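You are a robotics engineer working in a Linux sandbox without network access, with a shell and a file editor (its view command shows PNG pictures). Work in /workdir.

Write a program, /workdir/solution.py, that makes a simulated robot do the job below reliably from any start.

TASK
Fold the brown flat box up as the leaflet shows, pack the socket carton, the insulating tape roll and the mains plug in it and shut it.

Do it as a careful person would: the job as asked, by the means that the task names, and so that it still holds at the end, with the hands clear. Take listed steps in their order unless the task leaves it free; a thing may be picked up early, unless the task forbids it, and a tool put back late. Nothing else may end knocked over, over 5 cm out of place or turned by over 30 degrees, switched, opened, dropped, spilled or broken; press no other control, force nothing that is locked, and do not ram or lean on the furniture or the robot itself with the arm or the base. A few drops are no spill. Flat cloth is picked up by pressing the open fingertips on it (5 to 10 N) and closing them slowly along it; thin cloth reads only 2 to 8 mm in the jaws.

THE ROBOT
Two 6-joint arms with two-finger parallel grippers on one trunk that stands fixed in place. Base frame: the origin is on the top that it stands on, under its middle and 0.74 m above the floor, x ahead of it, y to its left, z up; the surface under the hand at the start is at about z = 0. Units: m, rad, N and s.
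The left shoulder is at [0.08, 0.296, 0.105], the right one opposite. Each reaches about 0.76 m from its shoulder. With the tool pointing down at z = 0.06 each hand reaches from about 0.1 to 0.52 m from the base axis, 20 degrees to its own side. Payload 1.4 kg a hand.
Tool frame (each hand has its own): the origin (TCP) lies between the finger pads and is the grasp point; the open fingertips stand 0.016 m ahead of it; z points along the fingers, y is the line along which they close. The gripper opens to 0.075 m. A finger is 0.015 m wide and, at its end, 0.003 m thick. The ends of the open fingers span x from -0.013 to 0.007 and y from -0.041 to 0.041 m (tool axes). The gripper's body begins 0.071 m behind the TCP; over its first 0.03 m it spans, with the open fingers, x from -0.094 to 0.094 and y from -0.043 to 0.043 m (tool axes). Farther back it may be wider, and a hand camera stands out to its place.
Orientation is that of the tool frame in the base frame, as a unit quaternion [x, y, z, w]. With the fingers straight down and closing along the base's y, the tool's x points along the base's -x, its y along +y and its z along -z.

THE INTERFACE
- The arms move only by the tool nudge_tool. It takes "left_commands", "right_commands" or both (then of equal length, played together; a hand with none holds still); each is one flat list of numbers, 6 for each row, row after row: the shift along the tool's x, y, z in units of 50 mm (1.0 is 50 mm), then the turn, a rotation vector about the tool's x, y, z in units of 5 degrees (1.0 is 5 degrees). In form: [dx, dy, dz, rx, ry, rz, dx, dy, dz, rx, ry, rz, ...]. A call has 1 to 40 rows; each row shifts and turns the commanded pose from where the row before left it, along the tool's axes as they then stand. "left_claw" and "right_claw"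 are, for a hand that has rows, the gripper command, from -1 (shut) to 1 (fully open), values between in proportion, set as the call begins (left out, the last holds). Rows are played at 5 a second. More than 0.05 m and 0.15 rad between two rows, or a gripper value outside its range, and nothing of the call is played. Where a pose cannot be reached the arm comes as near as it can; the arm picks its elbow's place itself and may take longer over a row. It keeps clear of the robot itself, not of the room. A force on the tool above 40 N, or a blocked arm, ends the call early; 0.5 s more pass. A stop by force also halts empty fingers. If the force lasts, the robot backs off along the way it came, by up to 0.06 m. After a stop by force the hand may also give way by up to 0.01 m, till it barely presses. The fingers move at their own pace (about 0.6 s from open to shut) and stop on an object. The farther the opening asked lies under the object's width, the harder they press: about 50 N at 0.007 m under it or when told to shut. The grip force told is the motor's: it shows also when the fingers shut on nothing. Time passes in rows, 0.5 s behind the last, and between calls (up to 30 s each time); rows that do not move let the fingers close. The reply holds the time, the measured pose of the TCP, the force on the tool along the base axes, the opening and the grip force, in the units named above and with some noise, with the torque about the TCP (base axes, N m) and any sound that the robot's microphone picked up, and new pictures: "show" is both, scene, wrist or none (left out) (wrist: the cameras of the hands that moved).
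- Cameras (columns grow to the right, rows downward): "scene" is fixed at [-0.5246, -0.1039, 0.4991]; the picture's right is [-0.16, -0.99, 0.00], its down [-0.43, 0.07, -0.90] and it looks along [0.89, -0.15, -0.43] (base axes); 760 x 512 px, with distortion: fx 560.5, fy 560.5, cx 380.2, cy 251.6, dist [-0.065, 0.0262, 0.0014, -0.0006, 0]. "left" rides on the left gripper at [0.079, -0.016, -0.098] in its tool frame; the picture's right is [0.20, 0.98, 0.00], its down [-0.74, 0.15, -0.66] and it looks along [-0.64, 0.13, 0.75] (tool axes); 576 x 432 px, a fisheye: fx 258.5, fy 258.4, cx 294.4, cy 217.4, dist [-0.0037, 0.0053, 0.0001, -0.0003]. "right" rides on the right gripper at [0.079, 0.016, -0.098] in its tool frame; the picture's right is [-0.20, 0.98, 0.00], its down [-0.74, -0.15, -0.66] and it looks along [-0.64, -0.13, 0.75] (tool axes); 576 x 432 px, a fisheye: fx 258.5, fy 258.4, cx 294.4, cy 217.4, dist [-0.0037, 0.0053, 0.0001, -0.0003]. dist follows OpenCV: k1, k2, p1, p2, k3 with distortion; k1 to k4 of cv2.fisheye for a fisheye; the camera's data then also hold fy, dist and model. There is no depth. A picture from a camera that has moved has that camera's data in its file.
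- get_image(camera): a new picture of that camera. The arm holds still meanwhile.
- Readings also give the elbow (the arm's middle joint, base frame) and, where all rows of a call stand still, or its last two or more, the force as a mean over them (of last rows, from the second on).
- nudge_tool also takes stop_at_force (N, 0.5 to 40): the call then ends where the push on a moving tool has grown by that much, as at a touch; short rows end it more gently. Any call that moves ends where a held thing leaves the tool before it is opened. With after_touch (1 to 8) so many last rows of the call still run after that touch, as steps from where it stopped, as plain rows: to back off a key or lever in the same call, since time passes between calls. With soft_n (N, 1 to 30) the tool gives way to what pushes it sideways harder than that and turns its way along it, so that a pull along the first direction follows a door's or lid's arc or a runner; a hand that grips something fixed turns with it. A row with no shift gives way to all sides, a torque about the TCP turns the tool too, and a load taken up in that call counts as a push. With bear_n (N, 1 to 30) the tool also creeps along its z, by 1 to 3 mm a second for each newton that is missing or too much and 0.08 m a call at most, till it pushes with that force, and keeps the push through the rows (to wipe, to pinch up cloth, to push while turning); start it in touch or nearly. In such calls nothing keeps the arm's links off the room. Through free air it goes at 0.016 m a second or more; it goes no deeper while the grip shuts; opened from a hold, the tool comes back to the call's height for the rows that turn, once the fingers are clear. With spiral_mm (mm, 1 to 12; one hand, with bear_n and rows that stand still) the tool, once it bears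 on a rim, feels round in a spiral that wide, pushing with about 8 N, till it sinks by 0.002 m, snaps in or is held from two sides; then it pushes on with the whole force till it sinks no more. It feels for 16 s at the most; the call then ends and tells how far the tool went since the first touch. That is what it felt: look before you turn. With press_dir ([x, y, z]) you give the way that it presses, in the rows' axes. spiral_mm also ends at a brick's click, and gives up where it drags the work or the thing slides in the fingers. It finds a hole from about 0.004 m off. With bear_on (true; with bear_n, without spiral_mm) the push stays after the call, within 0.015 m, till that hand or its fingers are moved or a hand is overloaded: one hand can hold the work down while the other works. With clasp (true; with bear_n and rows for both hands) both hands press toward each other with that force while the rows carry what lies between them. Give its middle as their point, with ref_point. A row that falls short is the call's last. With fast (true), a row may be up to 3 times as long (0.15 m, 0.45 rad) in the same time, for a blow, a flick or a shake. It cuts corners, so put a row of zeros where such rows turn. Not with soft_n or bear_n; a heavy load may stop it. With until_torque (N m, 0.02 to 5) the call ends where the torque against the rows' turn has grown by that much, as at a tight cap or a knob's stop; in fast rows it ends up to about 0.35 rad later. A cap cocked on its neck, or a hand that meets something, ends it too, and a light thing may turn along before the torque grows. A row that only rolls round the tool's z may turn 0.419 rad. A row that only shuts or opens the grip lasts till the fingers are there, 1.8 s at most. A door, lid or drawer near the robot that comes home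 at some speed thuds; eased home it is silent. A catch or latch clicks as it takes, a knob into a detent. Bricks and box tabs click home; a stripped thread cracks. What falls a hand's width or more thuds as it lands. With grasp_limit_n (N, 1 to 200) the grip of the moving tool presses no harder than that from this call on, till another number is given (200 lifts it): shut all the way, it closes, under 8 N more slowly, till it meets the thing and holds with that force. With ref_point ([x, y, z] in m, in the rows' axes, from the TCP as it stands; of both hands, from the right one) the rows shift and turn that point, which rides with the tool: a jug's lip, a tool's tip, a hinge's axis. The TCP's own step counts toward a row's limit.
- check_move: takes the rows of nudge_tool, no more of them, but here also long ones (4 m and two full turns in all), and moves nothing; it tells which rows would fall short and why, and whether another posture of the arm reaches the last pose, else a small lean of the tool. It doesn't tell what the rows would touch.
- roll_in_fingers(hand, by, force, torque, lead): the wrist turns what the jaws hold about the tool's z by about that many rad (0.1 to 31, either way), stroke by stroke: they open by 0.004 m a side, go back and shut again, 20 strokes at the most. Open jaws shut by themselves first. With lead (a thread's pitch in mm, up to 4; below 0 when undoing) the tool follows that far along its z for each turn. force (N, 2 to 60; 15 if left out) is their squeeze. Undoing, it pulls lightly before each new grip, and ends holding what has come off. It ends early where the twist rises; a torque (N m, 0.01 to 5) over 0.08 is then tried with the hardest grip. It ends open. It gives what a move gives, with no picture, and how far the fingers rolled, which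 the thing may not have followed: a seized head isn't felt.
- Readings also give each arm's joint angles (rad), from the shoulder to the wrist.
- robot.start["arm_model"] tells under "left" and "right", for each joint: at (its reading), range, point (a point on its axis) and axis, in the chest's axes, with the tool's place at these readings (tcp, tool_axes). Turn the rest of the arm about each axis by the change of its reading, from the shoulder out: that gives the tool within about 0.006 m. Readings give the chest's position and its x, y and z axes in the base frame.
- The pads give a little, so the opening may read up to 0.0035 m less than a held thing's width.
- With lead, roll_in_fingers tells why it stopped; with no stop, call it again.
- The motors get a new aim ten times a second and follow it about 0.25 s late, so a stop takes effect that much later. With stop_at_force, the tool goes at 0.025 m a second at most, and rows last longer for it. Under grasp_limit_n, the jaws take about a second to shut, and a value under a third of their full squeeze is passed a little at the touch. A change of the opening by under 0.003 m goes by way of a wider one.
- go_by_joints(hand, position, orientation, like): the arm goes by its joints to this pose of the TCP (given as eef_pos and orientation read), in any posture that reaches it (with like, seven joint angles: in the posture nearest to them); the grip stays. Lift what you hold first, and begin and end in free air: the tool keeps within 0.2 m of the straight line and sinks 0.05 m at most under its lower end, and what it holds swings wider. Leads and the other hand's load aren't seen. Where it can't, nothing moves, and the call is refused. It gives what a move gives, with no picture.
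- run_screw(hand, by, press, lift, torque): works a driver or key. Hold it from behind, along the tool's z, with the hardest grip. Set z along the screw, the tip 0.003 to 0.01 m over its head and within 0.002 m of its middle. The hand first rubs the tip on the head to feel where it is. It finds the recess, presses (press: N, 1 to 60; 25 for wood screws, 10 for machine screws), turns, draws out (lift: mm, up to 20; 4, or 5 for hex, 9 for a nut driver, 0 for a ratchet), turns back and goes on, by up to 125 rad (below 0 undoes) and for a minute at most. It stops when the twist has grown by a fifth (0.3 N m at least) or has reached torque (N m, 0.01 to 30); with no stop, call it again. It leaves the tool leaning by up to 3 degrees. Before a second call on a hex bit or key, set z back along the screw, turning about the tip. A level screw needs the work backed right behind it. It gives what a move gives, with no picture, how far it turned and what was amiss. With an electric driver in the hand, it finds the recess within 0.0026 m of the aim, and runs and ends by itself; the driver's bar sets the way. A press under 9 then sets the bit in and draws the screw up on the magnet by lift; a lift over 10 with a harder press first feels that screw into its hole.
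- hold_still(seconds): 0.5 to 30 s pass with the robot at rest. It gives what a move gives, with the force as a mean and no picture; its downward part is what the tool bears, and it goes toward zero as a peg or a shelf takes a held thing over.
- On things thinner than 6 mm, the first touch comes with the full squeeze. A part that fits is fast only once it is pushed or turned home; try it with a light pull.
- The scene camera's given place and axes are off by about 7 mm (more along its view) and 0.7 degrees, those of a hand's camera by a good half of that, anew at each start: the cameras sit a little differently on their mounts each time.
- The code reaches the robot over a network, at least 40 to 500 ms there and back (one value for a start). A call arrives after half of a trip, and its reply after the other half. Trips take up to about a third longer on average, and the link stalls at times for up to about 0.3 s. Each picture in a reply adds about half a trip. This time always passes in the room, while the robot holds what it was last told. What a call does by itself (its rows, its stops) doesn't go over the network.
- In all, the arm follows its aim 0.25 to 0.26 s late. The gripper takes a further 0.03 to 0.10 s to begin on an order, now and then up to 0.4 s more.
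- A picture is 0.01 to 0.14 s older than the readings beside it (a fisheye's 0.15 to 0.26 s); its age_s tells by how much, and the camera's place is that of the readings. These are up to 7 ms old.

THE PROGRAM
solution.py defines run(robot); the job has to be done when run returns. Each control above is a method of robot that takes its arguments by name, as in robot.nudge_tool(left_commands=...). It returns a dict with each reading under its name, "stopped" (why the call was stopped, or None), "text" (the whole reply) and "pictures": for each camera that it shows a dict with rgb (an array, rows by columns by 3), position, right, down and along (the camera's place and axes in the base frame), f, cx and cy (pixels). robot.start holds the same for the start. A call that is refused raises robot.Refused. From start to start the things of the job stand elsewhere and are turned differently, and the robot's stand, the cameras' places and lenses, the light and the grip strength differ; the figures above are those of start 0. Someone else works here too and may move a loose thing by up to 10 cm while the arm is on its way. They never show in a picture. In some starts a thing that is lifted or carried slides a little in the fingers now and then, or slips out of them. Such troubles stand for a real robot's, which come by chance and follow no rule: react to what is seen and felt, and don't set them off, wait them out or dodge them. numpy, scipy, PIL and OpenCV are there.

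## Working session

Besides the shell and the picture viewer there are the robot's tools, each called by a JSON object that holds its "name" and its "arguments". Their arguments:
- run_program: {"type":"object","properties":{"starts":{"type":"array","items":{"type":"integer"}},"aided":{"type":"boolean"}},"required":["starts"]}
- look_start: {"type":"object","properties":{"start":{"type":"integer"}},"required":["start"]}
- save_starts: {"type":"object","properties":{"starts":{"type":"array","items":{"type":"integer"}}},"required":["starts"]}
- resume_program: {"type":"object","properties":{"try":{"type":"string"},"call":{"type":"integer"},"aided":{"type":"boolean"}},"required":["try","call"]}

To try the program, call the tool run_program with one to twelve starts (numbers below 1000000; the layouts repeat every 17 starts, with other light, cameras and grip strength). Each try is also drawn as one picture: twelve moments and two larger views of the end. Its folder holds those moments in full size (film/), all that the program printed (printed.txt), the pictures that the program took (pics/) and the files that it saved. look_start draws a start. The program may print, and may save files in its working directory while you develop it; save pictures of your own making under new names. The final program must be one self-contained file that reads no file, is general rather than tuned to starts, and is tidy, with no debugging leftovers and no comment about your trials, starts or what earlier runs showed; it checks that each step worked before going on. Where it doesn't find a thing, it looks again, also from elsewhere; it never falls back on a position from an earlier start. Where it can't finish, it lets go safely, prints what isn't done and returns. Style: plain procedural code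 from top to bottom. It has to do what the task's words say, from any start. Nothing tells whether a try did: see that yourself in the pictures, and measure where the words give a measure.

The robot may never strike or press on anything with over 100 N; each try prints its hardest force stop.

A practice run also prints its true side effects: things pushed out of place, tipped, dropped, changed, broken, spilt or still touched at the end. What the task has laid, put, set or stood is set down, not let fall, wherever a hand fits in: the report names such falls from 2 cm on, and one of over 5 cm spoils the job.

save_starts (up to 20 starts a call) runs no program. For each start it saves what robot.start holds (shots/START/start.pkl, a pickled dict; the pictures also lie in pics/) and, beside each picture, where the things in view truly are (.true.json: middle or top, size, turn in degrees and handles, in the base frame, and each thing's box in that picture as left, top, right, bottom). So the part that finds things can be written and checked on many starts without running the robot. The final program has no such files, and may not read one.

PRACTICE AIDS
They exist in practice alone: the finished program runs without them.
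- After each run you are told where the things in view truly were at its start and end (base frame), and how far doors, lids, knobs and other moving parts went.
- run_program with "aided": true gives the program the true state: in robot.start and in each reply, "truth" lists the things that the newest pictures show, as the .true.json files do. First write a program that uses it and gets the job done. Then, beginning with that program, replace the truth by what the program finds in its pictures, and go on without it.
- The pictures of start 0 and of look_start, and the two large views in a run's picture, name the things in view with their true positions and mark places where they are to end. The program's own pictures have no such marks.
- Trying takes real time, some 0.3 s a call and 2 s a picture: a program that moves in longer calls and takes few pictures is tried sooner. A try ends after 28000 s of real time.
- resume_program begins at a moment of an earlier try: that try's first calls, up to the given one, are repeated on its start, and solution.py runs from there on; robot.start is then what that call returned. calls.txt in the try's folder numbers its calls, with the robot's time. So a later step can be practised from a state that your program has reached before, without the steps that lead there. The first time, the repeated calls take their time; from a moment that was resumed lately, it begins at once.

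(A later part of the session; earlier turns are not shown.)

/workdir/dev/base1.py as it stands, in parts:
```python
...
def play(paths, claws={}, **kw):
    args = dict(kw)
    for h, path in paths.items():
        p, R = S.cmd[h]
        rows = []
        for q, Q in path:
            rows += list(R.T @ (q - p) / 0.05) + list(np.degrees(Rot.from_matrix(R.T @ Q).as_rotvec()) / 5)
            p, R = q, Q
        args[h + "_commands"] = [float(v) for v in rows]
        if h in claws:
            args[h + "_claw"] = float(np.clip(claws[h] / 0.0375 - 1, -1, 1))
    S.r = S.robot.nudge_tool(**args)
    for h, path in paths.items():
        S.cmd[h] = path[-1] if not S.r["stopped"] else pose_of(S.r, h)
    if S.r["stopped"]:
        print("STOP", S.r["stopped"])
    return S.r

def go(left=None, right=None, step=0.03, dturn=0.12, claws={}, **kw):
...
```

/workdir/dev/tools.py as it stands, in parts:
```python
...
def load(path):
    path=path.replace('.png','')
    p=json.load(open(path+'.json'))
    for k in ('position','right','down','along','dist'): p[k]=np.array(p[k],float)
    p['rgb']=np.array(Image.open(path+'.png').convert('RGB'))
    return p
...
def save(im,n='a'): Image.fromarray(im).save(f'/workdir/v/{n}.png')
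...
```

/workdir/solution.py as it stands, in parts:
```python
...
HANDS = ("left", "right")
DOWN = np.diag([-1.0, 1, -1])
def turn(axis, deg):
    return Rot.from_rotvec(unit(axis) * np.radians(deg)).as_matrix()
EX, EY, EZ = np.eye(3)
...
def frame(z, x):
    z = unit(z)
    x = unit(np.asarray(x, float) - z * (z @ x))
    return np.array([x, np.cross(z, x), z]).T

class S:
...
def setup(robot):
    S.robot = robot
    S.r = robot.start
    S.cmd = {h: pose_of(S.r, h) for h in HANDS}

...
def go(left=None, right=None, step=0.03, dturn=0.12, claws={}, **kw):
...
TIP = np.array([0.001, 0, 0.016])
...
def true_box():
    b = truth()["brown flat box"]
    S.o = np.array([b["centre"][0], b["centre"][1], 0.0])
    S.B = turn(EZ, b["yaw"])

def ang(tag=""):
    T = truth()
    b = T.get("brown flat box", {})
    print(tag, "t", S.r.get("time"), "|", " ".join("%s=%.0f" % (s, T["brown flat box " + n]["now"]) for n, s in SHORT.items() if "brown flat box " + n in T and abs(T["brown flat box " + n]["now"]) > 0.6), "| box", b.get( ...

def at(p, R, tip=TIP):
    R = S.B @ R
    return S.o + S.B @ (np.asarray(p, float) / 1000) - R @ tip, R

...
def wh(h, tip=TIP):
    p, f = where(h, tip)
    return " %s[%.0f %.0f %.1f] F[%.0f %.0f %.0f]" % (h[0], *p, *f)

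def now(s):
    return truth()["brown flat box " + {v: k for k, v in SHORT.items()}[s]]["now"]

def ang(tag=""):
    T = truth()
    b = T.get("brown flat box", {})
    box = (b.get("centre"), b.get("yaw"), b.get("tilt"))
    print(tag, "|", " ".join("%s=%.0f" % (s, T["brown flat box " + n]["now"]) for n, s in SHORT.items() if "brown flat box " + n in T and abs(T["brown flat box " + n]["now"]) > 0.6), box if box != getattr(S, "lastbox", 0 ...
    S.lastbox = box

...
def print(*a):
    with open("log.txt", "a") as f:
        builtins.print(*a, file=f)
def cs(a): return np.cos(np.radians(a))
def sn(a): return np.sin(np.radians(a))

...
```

```bash
cd /workdir; cat > dev/exp.py <<'E'

def run(robot):
    setup(robot); true_box()
    D = frame(-EZ, EY)
    RL = turn(EY, 20) @ D
    go(left=at([10, 0, 30], RL), right=at([-155, 0, 30], D), claws={"left": 0, "right": 0})
    go(left=at([10, 0, -24], RL), step=0.008)
    V = [("one45", turn(EY, -45) @ D, 0.03, TIP + [0, -0.015, 0]),
         ("one60", turn(EY, -60) @ D, 0.03, TIP + [0, -0.015, 0]),
         ("one70", turn(EY, -70) @ D, 0.06, TIP + [0, -0.03, 0])]
    for name, RR, op, tip in V:
        print(name)
        go(right=at([-152, 0, 25], RR, tip), claws={"right": op})
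        go(right=at([-146, 0, -1], RR, tip), step=0.004); ang("dn" + wh("right", tip))
        for x, z in ((-128, 1), (-120, 4)):
            go(right=at([x, 0, z], RR, tip), step=0.004); ang(str(x) + wh("right", tip))
        for x, z in ((-119, 10), (-118, 14), (-117, 18), (-116, 22), (-115, 26), (-113, 30), (-111, 34), (-108, 38)):
            go(right=at([x, 0, z], RR, tip), step=0.004); ang(str(z) + wh("right", tip))
        ok = now("Ls") > 25
        robot.get_image(camera="right")
        go(right=at([-152, 0, 16], RR, tip), step=0.01); ang("rel")
        if ok: break
    for a in (60, 75, 90, 105, 120, 135, 150):
        if now("Ls") < 5: break
        RR = turn(EY, -50) @ D
        path = [at([-135, 0, 3], RR)] + [at([-91.5 - 30 * cs(b) - 3 * sn(b), 0, 3.5 + 33 * sn(b) - 4 * cs(b)], RR) for b in range(30, a + 1, 15)]
        go(right=at([-150, 0, 3], RR), claws={"right": 0})
        go(right=path, step=0.008); ang("push %d" % a + wh("right"))
        go(right=path[::-1] + [at([-150, 0, 8], RR)], step=0.015); ang("rel")
        S.r = robot.hold_still(seconds=5); ang("wait")
    S.r = robot.hold_still(seconds=30); ang("wait")
    robot.get_image(camera="right")
E
cat dev/base[012].py dev/exp.py > solution.py
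```

```text
(no output)
```

{"name": "run_program", "arguments": {"starts": [2], "aided": true}}

```text
start 2: the program ran to its end; ended at 81 s after 46 calls; force stops 0; side effects: spares box is still touched; picture: runs/008_start2/film.png
truly, at the start (base frame, m): brown flat box middle [0.275, -0.038, 0.002], turned 93.0 degrees; socket carton middle [0.197, -0.431, 0.013], turned -90.0 degrees; brown flat box inside top [0.273, -0.038, 0.003], turned 93.0 degrees; insulating tape roll middle [0.09, 0.14, 0.009], turned -172.0 degrees; mains plug middle [0.232, 0.222, 0.01], turned 81.0 degrees; brown flat box left front ear middle [0.367, -0.147, 0.002], turned to -0.0 degrees (shut 90.0, open 0.0); brown flat box left side middle [0.28, -0.152, 0.002], turned to 0.0 degrees (shut 90.0, open 0.0); brown flat box right front ear middle [0.356, 0.081, 0.002], turned to -0.0 degrees (shut 90.0, open 0.0); brown flat box left back ear middle [0.197, -0.155, 0.002], turned to 0.0 degrees (shut 90.0, open 0.0); brown flat box right side middle [0.269, 0.076, 0.002], turned to 0.0 degrees (shut 90.0, open 0.0); brown flat box wall top middle [0.385, -0.032, 0.002], turned to -0.0 degrees (shut 90.0, open 0.0); brown flat box inner wall middle [0.41, -0.031, 0.002], turned to -0.0 degrees (shut 90.0, open 0.0); brown flat box front wall middle [0.359, -0.033, 0.002], turned to -0.0 degrees (shut 90.0, open 0.0); brown flat box right back ear middle [0.186, 0.072, 0.002], turned to 0.0 degrees (shut 90.0, open 0.0); brown flat box left lid wing middle [0.114, -0.149, 0.002], turned to 0.0 degrees (shut 90.0, open 0.0); brown flat box back wall middle [0.191, -0.042, 0.002], turned to -0.0 degrees (shut 90.0, open 0.0)
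truly, at the end (base frame, m): brown flat box middle [0.275, -0.04, 0.002], turned 93.0 degrees; socket carton middle [0.197, -0.431, 0.013], turned -90.0 degrees; brown flat box inside top [0.273, -0.04, 0.003], turned 93.0 degrees; insulating tape roll middle [0.09, 0.14, 0.009], turned -172.0 degrees; mains plug middle [0.232, 0.222, 0.01], turned 81.0 degrees; brown flat box left side middle [0.28, -0.154, 0.003], turned to 2.8 degrees (shut 90.0, open 0.0); brown flat box front wall middle [0.359, -0.035, 0.002], turned to 0.0 degrees (shut 90.0, open 0.0); brown flat box right side middle [0.269, 0.074, 0.002], turned to 0.1 degrees (shut 90.0, open 0.0); brown flat box back wall middle [0.191, -0.044, 0.002], turned to 0.0 degrees (shut 90.0, open 0.0); brown flat box wall top middle [0.385, -0.034, 0.002], turned to -0.0 degrees (shut 90.0, open 0.0); brown flat box left front ear middle [0.367, -0.149, 0.003], turned to 0.0 degrees (shut 90.0, open 0.0); brown flat box left back ear middle [0.197, -0.158, 0.003], turned to 0.1 degrees (shut 90.0, open 0.0); brown flat box right front ear middle [0.356, 0.079, 0.002], turned to 0.0 degrees (shut 90.0, open 0.0); brown flat box right back ear middle [0.186, 0.07, 0.002], turned to 0.0 degrees (shut 90.0, open 0.0); brown flat box inner wall middle [0.41, -0.033, 0.002], turned to -0.0 degrees (shut 90.0, open 0.0); brown flat box lid middle [0.112, -0.048, 0.002], turned to -0.0 degrees (shut 90.0, open 0.0)
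truly, parts that move: brown flat box left front ear turns from 90 (shut) to 0 (open) degrees: -0 at the start, -0 to -0 on the way, 0 at the end; brown flat box left side turns from 90 (shut) to 0 (open) degrees: 0 at the start, 0 to 17.9 on the way, 2.8 at the end; brown flat box right front ear turns from 90 (shut) to 0 (open) degrees: -0 at the start, -0 to -0 on the way, 0 at the end; brown flat box left back ear turns from 90 (shut) to 0 (open) degrees: 0 at the start, 0 to 0.1 on the way, 0.1 at the end; brown flat box right side turns from 90 (shut) to 0 (open) degrees: 0 at the start, 0 to 0.1 on the way, 0.1 at the end; brown flat box wall top turns from 90 (shut) to 0 (open) degrees: -0 at the start, -0 to -0 on the way, -0 at the end; brown flat box inner wall turns from 90 (shut) to 0 (open) degrees: -0 at the start, -0 to -0 on the way, -0 at the end; brown flat box front wall turns from 90 (shut) to 0 (open) degrees: -0 at the start, -0 to -0 on the way, 0 at the end
```

```bash
cd /workdir; cat $(bash dev/last)/log.txt
```

```text
one45
dn r[-148 -0 2.2] F[-1 0 2] |  ([0.275, -0.038, 0.002], 93.0, 0) 
-128 r[-134 -3 2.5] F[-5 -1 2] |   
-120 r[-133 -2 2.3] F[-9 -1 4] |   
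10 r[-133 -2 2.7] F[-6 -1 -0] |   
14 r[-133 -2 3.9] F[-6 2 -3] |   
18 r[-122 -1 13.6] F[-0 0 -1] |   
22 r[-119 -1 18.2] F[-1 0 -2] |   
26 r[-118 -1 21.6] F[-0 0 -2] |   
30 r[-116 -1 26.3] F[-1 -0 -1] |   
34 r[-114 -0 30.2] F[-1 -1 -1] |   
38 r[-111 -1 34.8] F[-0 2 -1] |   
rel |   
one60
dn r[-147 -1 2.6] F[-3 -1 4] |   
-128 r[-135 -3 2.7] F[-8 -2 2] |   
-120 r[-134 -3 2.9] F[-14 -2 4] |   
10 r[-134 -2 3.3] F[-10 0 0] |   
14 r[-134 -2 3.6] F[-11 -2 -1] |   
18 r[-134 -2 5.4] F[-8 -2 -1] | Ls=2  
22 r[-133 -2 7.1] F[-9 -0 -2] | Ls=4  
26 r[-133 -2 9.0] F[-10 2 -2] | Ls=6  
30 r[-133 -2 12.0] F[-10 0 -2] | Ls=10  
34 r[-132 -3 13.5] F[-10 1 -2] | Ls=12  
38 r[-131 -3 16.5] F[-11 0 -2] | Ls=16  
rel |   
one70
dn r[-148 -0 2.8] F[-0 1 2] |  ([0.275, -0.039, 0.002], 93.0, 0) 
-128 r[-135 -2 3.1] F[-9 -2 2] |   
-120 r[-134 -2 3.1] F[-14 -0 5] |   
10 r[-134 -1 3.9] F[-10 -2 1] |   
14 r[-134 -2 4.0] F[-11 -0 0] |   
18 r[-134 -1 4.9] F[-10 -1 -3] | Ls=1  
22 r[-134 -2 6.8] F[-11 -1 0] | Ls=3  
26 r[-133 -1 10.0] F[-9 -1 -3] | Ls=7  
30 r[-132 -1 12.3] F[-11 -0 -2] | Ls=10  
34 r[-132 -2 14.8] F[-12 0 -1] | Ls=13  
38 r[-131 -2 18.3] F[-12 0 -1] | Ls=18  
rel | Ls=3  
wait | Ls=3 ([0.275, -0.04, 0.002], 93.0, 0) 
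```

```bash
cd /workdir; cat > dev/kin.py <<'E'

UPPER, FORE, KINK, WRIST, REACH, CRANK = 0.264, 0.2522, 0.2401, 0.074, 0.1663, 0.044
STIFF = np.array([80.0, 80, 80, 40, 10, 10])
LOW = np.array([-2.583, -1.535, 0.035, -1.535, 0.035, -2.059])
HIGH = np.array([3.019, 2.059, 3.054, 1.535, 3.106, 2.059])
SIDE = {"left": 1, "right": -1}

def rz(a):
    c, s = np.cos(a), np.sin(a)
    return np.array([[c, -s, 0], [s, c, 0], [0, 0, 1]])
def ry(a):
    c, s = np.cos(a), np.sin(a)
    return np.array([[c, 0, s], [0, 1, 0], [-s, 0, c]])
def rx(a):
    c, s = np.cos(a), np.sin(a)
    return np.array([[1, 0, 0], [0, c, -s], [0, s, c]])

def chain(h, q):
    m = -SIDE[h]
    R1 = rz(m * q[0])
    p1 = np.array([0.06, -0.3 * m, 0.105])
    p2 = p1 + R1[:, 0] * 0.02
    p3 = p2 + R1 @ ry(q[1])[:, 2] * UPPER
    p4 = p3 + R1 @ ry(q[1] + q[2] - KINK)[:, 2] * FORE
    R4 = R1 @ ry(q[1] + q[2] + q[3])
    p5 = p4 + R4[:, 2] * WRIST
    R6 = R4 @ rx(m * (q[4] - np.pi / 2)) @ rz(m * q[5])
    pts = np.array([p1, p2, p3, p4, p5, p5])
    axes = np.array([[0, 0, m], R1[:, 1], R1[:, 1], R1[:, 1], m * R4[:, 0], m * R6[:, 2]])
    return p5 + R6 @ [CRANK, 0, REACH], R6, pts, axes

def solve(h, p, R):
    m = -SIDE[h]
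    w = p - R @ [CRANK, 0, REACH] - [0.06, -0.3 * m, 0.105]
    yaw = np.arctan2(w[1], w[0])
    L = rz(-yaw) @ R
    pitch = np.arctan2(L[0, 2], L[2, 2]) % (2 * np.pi)
    side = -np.arcsin(np.clip(L[1, 2], -1, 1))
    roll = np.arctan2(L[1, 0], L[1, 1])
    a, b = np.hypot(w[0], w[1]) - 0.02 - WRIST * np.sin(pitch), w[2] - WRIST * np.cos(pitch)
    c = (a * a + b * b - UPPER**2 - FORE**2) / (2 * UPPER * FORE)
    bend = np.arccos(np.clip(c, -1, 1))
    lift = np.arctan2(a, b) - np.arctan2(FORE * np.sin(bend), UPPER + FORE * np.cos(bend))
    q = np.array([m * yaw, lift, bend + KINK, pitch - lift - bend - KINK, np.pi / 2 + m * side, m * roll])
    return q, min(np.min(q - LOW), np.min(HIGH - q), 0.97 - c)

def joints(r, h):
    return np.delete(np.array(r[h + "_joint angles"], float), 2)

def pushed(h, pose, force, tip=np.array([0, 0, 0.016])):
    q, _ = solve(h, *pose)
    p, R, pts, axes = chain(h, q)
    torque = np.cross(axes, p + R @ tip - pts) @ force
    return chain(h, q + torque / STIFF)[:2]
E
python3 - <<'E'
import re
s=open('/workdir/dev/base1.py').read()
s=s.replace("""    if S.r["stopped"]:
        print("STOP", S.r["stopped"])
""","""    if S.r["stopped"]:
        print("STOP", S.r["stopped"])
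    keep(S.r)
""")
s+='''
import pickle
def keep(r, **more):
    d = {k: v for k, v in r.items() if k not in ("text",)}
    d["cmd"] = dict(S.cmd); d.update(more)
    with open("data.pkl", "ab") as f:
        pickle.dump(d, f)
'''
open('/workdir/dev/base1.py','w').write(s)
E
cat > dev/exp.py <<'E'

def P(h, p, R, F, tip=TIP):
    return pushed(h, at(p, R, tip), S.B @ np.array(F, float), tip)

def run(robot):
    setup(robot); true_box()
    D = frame(-EZ, EY)
    RL = turn(EY, 20) @ D
    go(left=at([20, 0, 30], RL), right=at([-155, 0, 30], D), claws={"left": 0, "right": 0})
    go(left=[at([20, 0, 3], RL), P("left", [20, 0, 6], RL, [0, 0, -20])], step=0.008)
    RR, op, tip = turn(EY, -60) @ D, 0.03, TIP + [0, -0.015, 0]
    go(right=at([-152, 0, 25], RR, tip), claws={"right": op})
    go(right=at([-146, 0, -1], RR, tip), step=0.004); ang("dn" + wh("right", tip))
    go(right=at([-130, 0, 0], RR, tip), step=0.004); ang("dn" + wh("right", tip))
    for a in (0, 10, 20, 30, 40, 50, 60):
        F = 8 * np.array([cs(a), 0, -sn(a)]) + (a > 0) * 3 * np.array([sn(a), 0, cs(a)])
        go(right=P("right", [-90 - 44 * cs(a), 0, 3 + 44 * sn(a)], RR, F, tip), step=0.004); ang(str(a) + wh("right", tip))
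    go(right=at([-152, 0, 16], RR, tip), step=0.01, show="wrist"); ang("rel")
    for a in (60, 75, 90, 105, 120, 135, 150):
        if now("Ls") < 5: break
        RR = turn(EY, -50) @ D
        path = [at([-135, 0, 3], RR)] + [at([-91.5 - 30 * cs(b) - 3 * sn(b), 0, 3.5 + 33 * sn(b) - 4 * cs(b)], RR) for b in range(30, a + 1, 15)]
        go(right=at([-150, 0, 3], RR), claws={"right": 0})
        go(right=path, step=0.008); ang("push %d" % a + wh("right"))
        go(right=path[::-1] + [at([-150, 0, 8], RR)], step=0.015); ang("rel")
        S.r = robot.hold_still(seconds=5); ang("wait")
        if a in (90, 120):
            go(right=path, step=0.008); ang("push again %d" % a + wh("right"))
            S.r = robot.hold_still(seconds=20); ang("held 20 s")
            go(right=path[::-1] + [at([-150, 0, 8], RR)], step=0.015); ang("rel")
    S.r = robot.hold_still(seconds=30); ang("wait")
    robot.get_image(camera="right")
E
cat dev/base[012].py dev/kin.py dev/exp.py > solution.py
```

```text
(no output)
```

{"name": "run_program", "arguments": {"starts": [2], "aided": true}}

```text
start 2: the program ran to its end; ended at 51 s after 15 calls; force stops 0; side effects: spares box is still touched; picture: runs/009_start2/film.png
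truly, at the start (base frame, m): brown flat box middle [0.275, -0.038, 0.002], turned 93.0 degrees; socket carton middle [0.197, -0.431, 0.013], turned -90.0 degrees; brown flat box inside top [0.273, -0.038, 0.003], turned 93.0 degrees; insulating tape roll middle [0.09, 0.14, 0.009], turned -172.0 degrees; mains plug middle [0.232, 0.222, 0.01], turned 81.0 degrees; brown flat box left front ear middle [0.367, -0.147, 0.002], turned to -0.0 degrees (shut 90.0, open 0.0); brown flat box left side middle [0.28, -0.152, 0.002], turned to 0.0 degrees (shut 90.0, open 0.0); brown flat box right front ear middle [0.356, 0.081, 0.002], turned to -0.0 degrees (shut 90.0, open 0.0); brown flat box left back ear middle [0.197, -0.155, 0.002], turned to 0.0 degrees (shut 90.0, open 0.0); brown flat box right side middle [0.269, 0.076, 0.002], turned to 0.0 degrees (shut 90.0, open 0.0); brown flat box wall top middle [0.385, -0.032, 0.002], turned to -0.0 degrees (shut 90.0, open 0.0); brown flat box inner wall middle [0.41, -0.031, 0.002], turned to -0.0 degrees (shut 90.0, open 0.0); brown flat box front wall middle [0.359, -0.033, 0.002], turned to -0.0 degrees (shut 90.0, open 0.0); brown flat box right back ear middle [0.186, 0.072, 0.002], turned to 0.0 degrees (shut 90.0, open 0.0); brown flat box left lid wing middle [0.114, -0.149, 0.002], turned to 0.0 degrees (shut 90.0, open 0.0); brown flat box back wall middle [0.191, -0.042, 0.002], turned to -0.0 degrees (shut 90.0, open 0.0)
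truly, at the end (base frame, m): brown flat box middle [0.275, -0.038, 0.002], turned 93.0 degrees; socket carton middle [0.197, -0.431, 0.013], turned -90.0 degrees; brown flat box inside top [0.273, -0.038, 0.003], turned 93.0 degrees; insulating tape roll middle [0.09, 0.14, 0.009], turned -172.0 degrees; mains plug middle [0.232, 0.222, 0.01], turned 81.0 degrees; brown flat box left side middle [0.28, -0.152, 0.002], turned to 0.1 degrees (shut 90.0, open 0.0); brown flat box right side middle [0.269, 0.077, 0.002], turned to 0.1 degrees (shut 90.0, open 0.0); brown flat box front wall middle [0.359, -0.033, 0.002], turned to 0.0 degrees (shut 90.0, open 0.0); brown flat box back wall middle [0.191, -0.042, 0.002], turned to 0.1 degrees (shut 90.0, open 0.0); brown flat box left front ear middle [0.367, -0.147, 0.002], turned to -0.0 degrees (shut 90.0, open 0.0); brown flat box left back ear middle [0.197, -0.155, 0.002], turned to 0.0 degrees (shut 90.0, open 0.0); brown flat box wall top middle [0.385, -0.032, 0.002], turned to -0.0 degrees (shut 90.0, open 0.0); brown flat box right front ear middle [0.356, 0.081, 0.002], turned to 0.0 degrees (shut 90.0, open 0.0); brown flat box right back ear middle [0.186, 0.072, 0.002], turned to 0.1 degrees (shut 90.0, open 0.0); brown flat box inner wall middle [0.41, -0.031, 0.002], turned to -0.0 degrees (shut 90.0, open 0.0); brown flat box lid middle [0.112, -0.046, 0.002], turned to -0.0 degrees (shut 90.0, open 0.0)
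truly, parts that move: brown flat box left front ear turns from 90 (shut) to 0 (open) degrees: -0 at the start, -0 to -0 on the way, -0 at the end; brown flat box left side turns from 90 (shut) to 0 (open) degrees: 0 at the start, 0 to 12 on the way, 0.1 at the end; brown flat box right front ear turns from 90 (shut) to 0 (open) degrees: -0 at the start, -0 to -0 on the way, 0 at the end; brown flat box left back ear turns from 90 (shut) to 0 (open) degrees: 0 at the start, 0 to 0 on the way, 0 at the end; brown flat box right side turns from 90 (shut) to 0 (open) degrees: 0 at the start, 0 to 0.1 on the way, 0.1 at the end; brown flat box wall top turns from 90 (shut) to 0 (open) degrees: -0 at the start, -0 to -0 on the way, -0 at the end; brown flat box inner wall turns from 90 (shut) to 0 (open) degrees: -0 at the start, -0 to -0 on the way, -0 at the end; brown flat box front wall turns from 90 (shut) to 0 (open) degrees: -0 at the start, -0 to -0 on the way, 0 at the end
```

```bash
cd /workdir; cat $(bash dev/last)/log.txt; cat >> dev/tools.py <<'E'
def data(run=None):
    run=run or sorted(glob.glob('/workdir/runs/*'))[-1]
    if isinstance(run,int): run=glob.glob('/workdir/runs/%03d_*'%run)[0]
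    out=[]
    with open(run+'/data.pkl','rb') as f:
        while True:
            try: out.append(pickle.load(f))
            except EOFError: return out
exec(open('/workdir/dev/kin.py').read())
def pose_of(r, h):
    return np.array(r[h + "_eef_pos"]), Rot.from_quat(r[h + "_orientation"]).as_matrix()
E
python3 - <<'E'
import sys; sys.path.insert(0,'/workdir/dev')
from tools import *
D=data()
for h in ('left','right'):
    E=[];dq=[];T=[]
    for r in D:
        q=joints(r,h);p,R,pts,ax=chain(h,q);P,Q=pose_of(r,h)
        E.append(np.r_[(p-P)*1000,np.degrees(Rot.from_matrix(R@Q.T).as_rotvec())])
        qc,m=solve(h,*r['cmd'][h]); dq.append(qc-q)
        T.append(-(np.cross(ax,p-pts)@r[h+'_ft_force']+ax@r[h+'_wrist_torque']))
    dq=np.array(dq);T=np.array(T)
    print(h,np.mean(E,0),np.std(E,0)); print([np.round(np.polyfit(dq[:,j],T[:,j],1),2) for j in range(6)], np.median(abs(dq),0), np.median(abs(T),0))
E
```

```text
dn r[-148 -0 2.5] F[-0 0 2] |  ([0.275, -0.038, 0.002], 93.0, 0) 
dn r[-134 -3 2.6] F[-5 -3 2] |   
0 r[-133 -3 4.2] F[-9 -3 -1] |   
10 r[-132 -2 10.1] F[-8 -0 -3] | Ls=7  
20 r[-132 -2 13.6] F[-5 4 -2] | Ls=12 ([0.275, -0.037, 0.002], 93.0, 0) 
30 r[-120 0 25.8] F[-2 -2 -2] |   
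40 r[-114 2 33.7] F[-1 -0 -2] |   
50 r[-112 4 35.1] F[-1 -1 -1] |   
60 r[-110 6 34.4] F[-5 -5 -2] |   
rel |   
wait |  ([0.275, -0.038, 0.002], 93.0, 0) 
left [-0.0103 -0.2424  0.1741 -0.0007  0.0423 -0.0427] [0.1839 0.181  0.2622 0.0561 0.0404 0.0579]
[array([-0.14,  0.27]), array([85.53, -0.42]), array([120.76,  -2.68]), array([83.71, -0.71]), array([10.91, -0.22]), array([19.91,  0.23])] [0.001  0.0918 0.0677 0.0157 0.135  0.0255] [0.2679 7.4284 5.5122 0.5943 1.2492 0.3165]
right [ 0.0509 -0.0621 -0.117  -0.02    0.0042 -0.0003] [0.2014 0.1569 0.1464 0.0559 0.0463 0.0554]
[array([79.72, -0.25]), array([15.21,  0.01]), array([142.27,  -0.11]), array([-1.11,  0.2 ]), array([10.24, -0.12]), array([15.98, -0.  ])] [0.0065 0.0071 0.0046 0.0134 0.0048 0.0055] [0.732  0.195  0.8055 0.4688 0.2602 0.0931]
```

```bash
cd /workdir; python3 - <<'E'
import sys; sys.path.insert(0,'/workdir/dev')
from tools import *
D=data()
np.set_printoptions(precision=3)
for h in ('left','right'):
    for r in (D[:3] if h=='left' else D[2:12]):
        q=joints(r,h);p,R,pts,ax=chain(h,q)
        qc,m=solve(h,*r['cmd'][h])
        print(h[0],qc-q,-(np.cross(ax,p-pts)@r[h+'_ft_force']+ax@r[h+'_wrist_torque']),round(m,2))
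E
```

```text
l [ 0.003 -0.001  0.006 -0.008 -0.003  0.004] [ 0.268 -0.505 -1.957 -1.378 -0.256  0.317] 0.8
l [-0.001  0.092  0.07   0.014  0.135 -0.027] [ 0.469  6.66   4.604  0.341  1.077 -0.1  ] 0.88
l [-0.001  0.09   0.068  0.014  0.135 -0.027] [ 0.65   7.381  5.607  0.696  1.1   -0.273] 0.88
r [-0.002  0.004 -0.006  0.007 -0.002 -0.003] [-1.787 -0.195 -1.608 -0.802  0.276 -0.093] 0.52
r [ 0.006  0.012  0.003 -0.016 -0.005  0.001] [ 0.019  0.36   0.07  -0.275  0.113 -0.086] 0.51
r [ 0.018  0.003  0.01  -0.015 -0.002  0.   ] [ 1.405  0.56   1.184  0.308 -0.223 -0.019] 0.5
r [ 0.025 -0.001  0.006  0.015 -0.077  0.015] [ 2.416  0.106  1.292  0.755 -1.037  0.244] 0.41
r [ 0.027 -0.004 -0.004  0.031 -0.101  0.018] [ 1.807 -0.426  0.125  0.504 -1.34   0.377] 0.39
r [ 0.026 -0.008 -0.004  0.037 -0.092  0.023] [ 0.732 -0.453 -1.142 -0.277 -0.852  0.248] 0.4
r [ 0.005 -0.004 -0.001  0.023 -0.041  0.013] [ 0.618 -0.007  0.713  0.668 -0.399  0.302] 0.43
r [ 0.005 -0.008  0.001  0.013  0.001  0.003] [ 0.165 -0.182  0.006  0.274 -0.26   0.187] 0.45
r [ 0.005 -0.009  0.003  0.001  0.005  0.006] [ 0.403 -0.115  0.166  0.188 -0.189  0.065] 0.47
r [ 0.004 -0.007  0.005 -0.01   0.003  0.009] [ 1.706 -0.284  1.251  0.946 -0.723  0.177] 0.5
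```

```bash
cd /workdir; sed -i 's/RL = turn(EY, 20) @ D/RL = turn(EY, 25) @ D/; s/F = 8 \* np.array(\[cs(a), 0, -sn(a)\]) + (a > 0) \* 3/F = 14 * np.array([cs(a), 0, -sn(a)]) + (a > 0) * 2/; s/for a in (0, 10, 20, 30, 40, 50, 60):/for a in (0, 7, 14, 21, 28, 35, 42, 50):/' dev/exp.py; cat dev/base[012].py dev/kin.py dev/exp.py > solution.py
```

```text
(no output)
```

{"name": "run_program", "arguments": {"starts": [2], "aided": true}}

```text
start 2: the program ran to its end; ended at 52 s after 16 calls; force stops 0; side effects: spares box is still touched; picture: runs/010_start2/film.png
truly, at the start (base frame, m): brown flat box middle [0.275, -0.038, 0.002], turned 93.0 degrees; socket carton middle [0.197, -0.431, 0.013], turned -90.0 degrees; brown flat box inside top [0.273, -0.038, 0.003], turned 93.0 degrees; insulating tape roll middle [0.09, 0.14, 0.009], turned -172.0 degrees; mains plug middle [0.232, 0.222, 0.01], turned 81.0 degrees; brown flat box left front ear middle [0.367, -0.147, 0.002], turned to -0.0 degrees (shut 90.0, open 0.0); brown flat box left side middle [0.28, -0.152, 0.002], turned to 0.0 degrees (shut 90.0, open 0.0); brown flat box right front ear middle [0.356, 0.081, 0.002], turned to -0.0 degrees (shut 90.0, open 0.0); brown flat box left back ear middle [0.197, -0.155, 0.002], turned to 0.0 degrees (shut 90.0, open 0.0); brown flat box right side middle [0.269, 0.076, 0.002], turned to 0.0 degrees (shut 90.0, open 0.0); brown flat box wall top middle [0.385, -0.032, 0.002], turned to -0.0 degrees (shut 90.0, open 0.0); brown flat box inner wall middle [0.41, -0.031, 0.002], turned to -0.0 degrees (shut 90.0, open 0.0); brown flat box front wall middle [0.359, -0.033, 0.002], turned to -0.0 degrees (shut 90.0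, open 0.0); brown flat box right back ear middle [0.186, 0.072, 0.002], turned to 0.0 degrees (shut 90.0, open 0.0); brown flat box left lid wing middle [0.114, -0.149, 0.002], turned to 0.0 degrees (shut 90.0, open 0.0); brown flat box back wall middle [0.191, -0.042, 0.002], turned to -0.0 degrees (shut 90.0, open 0.0)
truly, at the end (base frame, m): brown flat box middle [0.275, -0.037, 0.002], turned 93.0 degrees; socket carton middle [0.197, -0.431, 0.013], turned -90.0 degrees; brown flat box inside top [0.273, -0.038, 0.003], turned 93.0 degrees; insulating tape roll middle [0.09, 0.14, 0.009], turned -172.0 degrees; mains plug middle [0.232, 0.222, 0.01], turned 81.0 degrees; brown flat box left side middle [0.28, -0.152, 0.002], turned to 0.3 degrees (shut 90.0, open 0.0); brown flat box right side middle [0.269, 0.077, 0.002], turned to 0.1 degrees (shut 90.0, open 0.0); brown flat box front wall middle [0.359, -0.033, 0.002], turned to 0.0 degrees (shut 90.0, open 0.0); brown flat box back wall middle [0.191, -0.042, 0.002], turned to 0.1 degrees (shut 90.0, open 0.0); brown flat box left front ear middle [0.367, -0.147, 0.002], turned to -0.0 degrees (shut 90.0, open 0.0); brown flat box left back ear middle [0.197, -0.155, 0.002], turned to 0.0 degrees (shut 90.0, open 0.0); brown flat box wall top middle [0.385, -0.032, 0.002], turned to -0.0 degrees (shut 90.0, open 0.0); brown flat box right front ear middle [0.356, 0.081, 0.002], turned to 0.0 degrees (shut 90.0, open 0.0); brown flat box right back ear middle [0.186, 0.072, 0.002], turned to 0.1 degrees (shut 90.0, open 0.0); brown flat box inner wall middle [0.41, -0.031, 0.002], turned to -0.0 degrees (shut 90.0, open 0.0); brown flat box lid middle [0.112, -0.045, 0.002], turned to -0.0 degrees (shut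 90.0, open 0.0)
truly, parts that move: brown flat box left front ear turns from 90 (shut) to 0 (open) degrees: -0 at the start, -0 to -0 on the way, -0 at the end; brown flat box left side turns from 90 (shut) to 0 (open) degrees: 0 at the start, 0 to 10 on the way, 0.3 at the end; brown flat box right front ear turns from 90 (shut) to 0 (open) degrees: -0 at the start, -0 to -0 on the way, 0 at the end; brown flat box left back ear turns from 90 (shut) to 0 (open) degrees: 0 at the start, 0 to 0 on the way, 0 at the end; brown flat box right side turns from 90 (shut) to 0 (open) degrees: 0 at the start, 0 to 0.1 on the way, 0.1 at the end; brown flat box wall top turns from 90 (shut) to 0 (open) degrees: -0 at the start, -0 to -0 on the way, -0 at the end; brown flat box inner wall turns from 90 (shut) to 0 (open) degrees: -0 at the start, -0 to -0 on the way, -0 at the end; brown flat box front wall turns from 90 (shut) to 0 (open) degrees: -0 at the start, -0 to -0 on the way, 0 at the end
```

```bash
cd /workdir; cat $(bash dev/last)/log.txt
```

```text
dn r[-148 0 2.5] F[-1 2 4] |  ([0.275, -0.038, 0.002], 93.0, 0) 
dn r[-134 -4 2.5] F[-7 -4 2] |   
0 r[-132 -2 4.5] F[-13 -1 1] |   
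7 r[-132 -2 7.5] F[-12 -1 -3] | Ls=4 ([0.275, -0.037, 0.002], 93.0, 0) 
14 r[-132 -2 10.7] F[-11 -1 -1] | Ls=8  
21 r[-131 -2 12.3] F[-13 -6 -3] | Ls=10  
28 r[-131 -2 12.2] F[-7 -1 1] | Ls=9  
35 r[-131 -2 12.0] F[-9 -1 -2] | Ls=9  
42 r[-131 -2 11.5] F[-5 -1 -2] | Ls=8  
50 r[-132 -2 10.7] F[-9 -5 -2] | Ls=7  
rel |   
wait |   
```

```bash
cd /workdir; python3 - <<'E'
import sys; sys.path.insert(0,'/workdir/dev')
from tools import *
D=data()
np.set_printoptions(precision=3)
h='right'
for r in D[4:]:
        q=joints(r,h);p,R,pts,ax=chain(h,q)
        qc,m=solve(h,*r['cmd'][h])
        print(r['time'],qc-q,-(np.cross(ax,p-pts)@r[h+'_ft_force']+ax@r[h+'_wrist_torque']),r['cmd'][h][0]-p,[ (k,v) for k,v in r.items() if k not in D[0] and 'mean' not in k])
print(q)
save(np.rot90(D[-1]['pictures']['right']['rgb'],2))
E
```

```text
12.0 [ 0.016 -0.003  0.015 -0.022 -0.     0.006] [ 2.063  0.814  1.918  0.579 -0.285  0.008] [-0.003  0.004 -0.002] []
14.1 [ 0.039  0.004  0.005  0.025 -0.14   0.018] [ 3.146  0.288  0.863  0.314 -1.33   0.224] [-0.006  0.02   0.021] []
15.1 [ 0.04  -0.002  0.     0.037 -0.144  0.023] [ 2.75  -0.3    0.483  0.673 -1.795  0.454] [-0.006  0.021  0.025] []
15.8 [ 0.04  -0.006  0.004  0.03  -0.124  0.027] [ 2.563  0.025  0.652  0.521 -1.327  0.358] [-0.006  0.02   0.021] []
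16.6 [ 0.038 -0.003  0.004  0.037 -0.109  0.025] [ 3.661 -0.146  1.858  1.313 -1.599  0.406] [-0.008  0.018  0.019] []
17.3 [ 0.032 -0.006  0.009  0.037 -0.105  0.026] [ 1.675  0.373  0.785  0.301 -0.611  0.149] [-0.01   0.017  0.018] []
18.1 [ 0.03  -0.007  0.01   0.035 -0.094  0.031] [ 2.121 -0.176  0.456  0.538 -1.234  0.332] [-0.01   0.016  0.017] []
18.8 [ 0.029 -0.007  0.011  0.038 -0.087  0.032] [ 1.359 -0.123  0.336  0.459 -0.825  0.264] [-0.011  0.015  0.015] []
19.6 [ 0.028 -0.008  0.015  0.031 -0.081  0.034] [ 2.665  0.106  1.728  1.148 -1.128  0.313] [-0.012  0.015  0.014] []
21.2 [ 0.     0.008 -0.007  0.008 -0.006 -0.005] [-0.628 -0.169 -0.612 -0.248  0.049 -0.048] [0.001 0.    0.   ] []
[-0.136  0.335  2.178  0.932  0.559 -0.358]
```

View /workdir/runs/010_start2/film/05_18s.png

```text
The path /workdir/runs/010_start2/film/05_18s.png does not exist. Please provide a valid path.
```

```bash
cd /workdir; python3 - <<'E'
s=open('dev/exp.py').read()
a=s.index("    for a in (0, 7, 14"); b=s.index("    go(right=at([-152, 0, 16]")
s=s[:a]+"""    for x, z in ((-120, 4), (-117, 18), (-113, 30), (-108, 38), (-104, 43), (-100, 47), (-96, 50), (-92, 52), (-88, 52)):
        go(right=at([x, 0, z], RR, tip), step=0.004); ang(str((x, z)) + wh("right", tip))
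        if now("Ls") > 45: break
"""+s[b:]
s=s.replace('go(right=at([-152, 0, 16], RR, tip), step=0.01, show','go(right=at([-152, 0, 36], RR, tip), step=0.01, show')
open('dev/exp.py','w').write(s)
E
cat dev/base[012].py dev/kin.py dev/exp.py > solution.py
```

```text
(no output)
```

{"name": "run_program", "arguments": {"starts": [2], "aided": true}}

```text
start 2: the program ran to its end; ended at 189 s after 49 calls; force stops 0; side effects: spares box is still touched; picture: runs/011_start2/film.png
truly, at the start (base frame, m): brown flat box middle [0.275, -0.038, 0.002], turned 93.0 degrees; socket carton middle [0.197, -0.431, 0.013], turned -90.0 degrees; brown flat box inside top [0.273, -0.038, 0.003], turned 93.0 degrees; insulating tape roll middle [0.09, 0.14, 0.009], turned -172.0 degrees; mains plug middle [0.232, 0.222, 0.01], turned 81.0 degrees; brown flat box left front ear middle [0.367, -0.147, 0.002], turned to -0.0 degrees (shut 90.0, open 0.0); brown flat box left side middle [0.28, -0.152, 0.002], turned to 0.0 degrees (shut 90.0, open 0.0); brown flat box right front ear middle [0.356, 0.081, 0.002], turned to -0.0 degrees (shut 90.0, open 0.0); brown flat box left back ear middle [0.197, -0.155, 0.002], turned to 0.0 degrees (shut 90.0, open 0.0); brown flat box right side middle [0.269, 0.076, 0.002], turned to 0.0 degrees (shut 90.0, open 0.0); brown flat box wall top middle [0.385, -0.032, 0.002], turned to -0.0 degrees (shut 90.0, open 0.0); brown flat box inner wall middle [0.41, -0.031, 0.002], turned to -0.0 degrees (shut 90.0, open 0.0); brown flat box front wall middle [0.359, -0.033, 0.002], turned to -0.0 degrees (shut 90.0, open 0.0); brown flat box right back ear middle [0.186, 0.072, 0.002], turned to 0.0 degrees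 (shut 90.0, open 0.0); brown flat box left lid wing middle [0.114, -0.149, 0.002], turned to 0.0 degrees (shut 90.0, open 0.0); brown flat box back wall middle [0.191, -0.042, 0.002], turned to -0.0 degrees (shut 90.0, open 0.0)
truly, at the end (base frame, m): brown flat box middle [0.275, -0.038, 0.002], turned 93.0 degrees; socket carton middle [0.197, -0.431, 0.013], turned -90.0 degrees; brown flat box inside top [0.273, -0.038, 0.003], turned 93.0 degrees; insulating tape roll middle [0.09, 0.14, 0.009], turned -172.0 degrees; mains plug middle [0.232, 0.222, 0.01], turned 81.0 degrees; brown flat box left side middle [0.28, -0.138, 0.023], turned to 67.7 degrees (shut 90.0, open 0.0); brown flat box right side middle [0.27, 0.076, 0.002], turned to 0.1 degrees (shut 90.0, open 0.0); brown flat box front wall middle [0.359, -0.034, 0.002], turned to 0.0 degrees (shut 90.0, open 0.0); brown flat box back wall middle [0.191, -0.042, 0.002], turned to 0.1 degrees (shut 90.0, open 0.0); brown flat box left front ear middle [0.367, -0.133, 0.022], turned to 0.0 degrees (shut 90.0, open 0.0); brown flat box left back ear middle [0.196, -0.142, 0.022], turned to 0.1 degrees (shut 90.0, open 0.0); brown flat box wall top middle [0.385, -0.032, 0.002], turned to -0.0 degrees (shut 90.0, open 0.0); brown flat box right front ear middle [0.356, 0.08, 0.002], turned to 0.0 degrees (shut 90.0, open 0.0); brown flat box right back ear middle [0.186, 0.072, 0.002], turned to 0.1 degrees (shut 90.0, open 0.0); brown flat box inner wall middle [0.411, -0.031, 0.002], turned to -0.0 degrees (shut 90.0, open 0.0); brown flat box lid middle [0.112, -0.046, 0.002], turned to -0.1 degrees (shut 90.0, open 0.0)
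truly, parts that move: brown flat box left front ear turns from 90 (shut) to 0 (open) degrees: -0 at the start, -0 to -0 on the way, 0 at the end; brown flat box left side turns from 90 (shut) to 0 (open) degrees: 0 at the start, 0 to 128.8 on the way, 67.7 at the end; brown flat box right front ear turns from 90 (shut) to 0 (open) degrees: -0 at the start, -0 to -0 on the way, 0 at the end; brown flat box left back ear turns from 90 (shut) to 0 (open) degrees: 0 at the start, 0 to 0.1 on the way, 0.1 at the end; brown flat box right side turns from 90 (shut) to 0 (open) degrees: 0 at the start, 0 to 0.1 on the way, 0.1 at the end; brown flat box wall top turns from 90 (shut) to 0 (open) degrees: -0 at the start, -0 to -0 on the way, -0 at the end; brown flat box inner wall turns from 90 (shut) to 0 (open) degrees: -0 at the start, -0 to -0 on the way, -0 at the end; brown flat box front wall turns from 90 (shut) to 0 (open) degrees: -0 at the start, -0 to -0 on the way, 0 at the end
```

```bash
cd /workdir; cat $(bash dev/last)/log.txt
```

```text
dn r[-148 0 2.5] F[-1 2 4] |  ([0.275, -0.038, 0.002], 93.0, 0) 
dn r[-134 -4 2.5] F[-7 -4 2] |   
(-120, 4) r[-133 -4 2.8] F[-14 -2 5] |   
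(-117, 18) r[-133 -2 4.6] F[-5 4 -1] | Ls=1  
(-113, 30) r[-132 -3 11.4] F[-9 -0 -2] | Ls=9  
(-108, 38) r[-130 -3 16.8] F[-11 -1 -1] | Ls=16 ([0.275, -0.037, 0.002], 93.0, 0) 
(-104, 43) r[-128 -4 22.3] F[-12 1 -1] | Ls=24  
(-100, 47) r[-125 -4 27.3] F[-12 1 0] | Ls=32  
(-96, 50) r[-107 -4 44.1] F[-4 1 2] | Ls=64  
rel | Ls=29  
push 60 r[-113 -0 25.4] F[-3 -2 -2] | Ls=50  
rel | Ls=30  
wait | Ls=30  
push 75 r[-110 -0 27.4] F[-6 -4 -3] | Ls=56  
rel | Ls=30  
wait | Ls=30  
push 90 r[-105 -0 28.0] F[-5 -0 -2] | Ls=63  
rel | Ls=31  
wait | Ls=31  
push again 90 r[-105 -0 28.8] F[-5 -1 -2] | Ls=64  
held 20 s | Ls=65  
rel | Ls=36  
push 105 r[-95 -1 29.7] F[-7 -5 -2] | Ls=81  
rel | Ls=40  
wait | Ls=40  
push 120 r[-87 -1 29.7] F[-5 -2 0] | Ls=97  
rel | Ls=48  
wait | Ls=48 ([0.275, -0.038, 0.002], 93.0, 0) 
push again 120 r[-85 -0 32.7] F[-4 -2 0] | Ls=102  
held 20 s | Ls=102  
rel | Ls=60  
push 135 r[-76 -1 32.7] F[-5 -0 4] | Ls=116  
rel | Ls=63  
wait | Ls=63  
push 150 r[-69 -0 29.2] F[-3 1 3] | Ls=129  
rel | Ls=68  
wait | Ls=68  
wait | Ls=68  
```

```bash
cd /workdir; cp dev/exp.py dev/exp_lift.py; cat > dev/exp.py <<'E'

def run(robot):
    setup(robot); true_box()
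    rng = np.random.default_rng(1)
    D = frame(-EZ, EY)
    for h in HANDS:
        s = SIDE[h]
        o = "left" if h == "right" else "right"
        go(**{o: ([0.33, -s * 0.36, 0.1], DOWN)})
        n = 0
        while n < 36:
            p = [s * rng.uniform(-10, 150), rng.uniform(-130, 110), rng.uniform(25, 70 if n % 3 else 170)]
            R = turn(EZ, s * rng.uniform(-40, 40)) @ turn(EY, s * rng.uniform(-5, 60)) @ turn(EX, rng.uniform(-25, 15)) @ turn(EZ, -s * rng.uniform(-30, 130)) @ D
            P = at(p, R)
            q, m = solve(h, *P)
            cam = P[0] + P[1] @ [0.079, 0, -0.098]
            heel = P[0] + P[1] @ [-0.095, 0, -0.06]
            hit = S.B.T @ (cam - S.o + (P[1] @ [-0.64, 0, 0.75]) * 0.15)
            if m < 0.1 or cam[2] < 0.08 or heel[2] < 0.06 or abs(hit[0]) > 0.1 or cam[0] < 0.12:
                continue
            n += 1
            go(**{h: P}, claws={h: 0.075 if n == 1 and 0 else 0})
            go(**{h: P}, show="wrist")
        go(**{h: ([0.33, s * 0.36, 0.1], DOWN)})
E
cp dev/exp.py dev/exp_views.py; cat dev/base[012].py dev/kin.py dev/exp.py > solution.py
```

```text
(no output)
```

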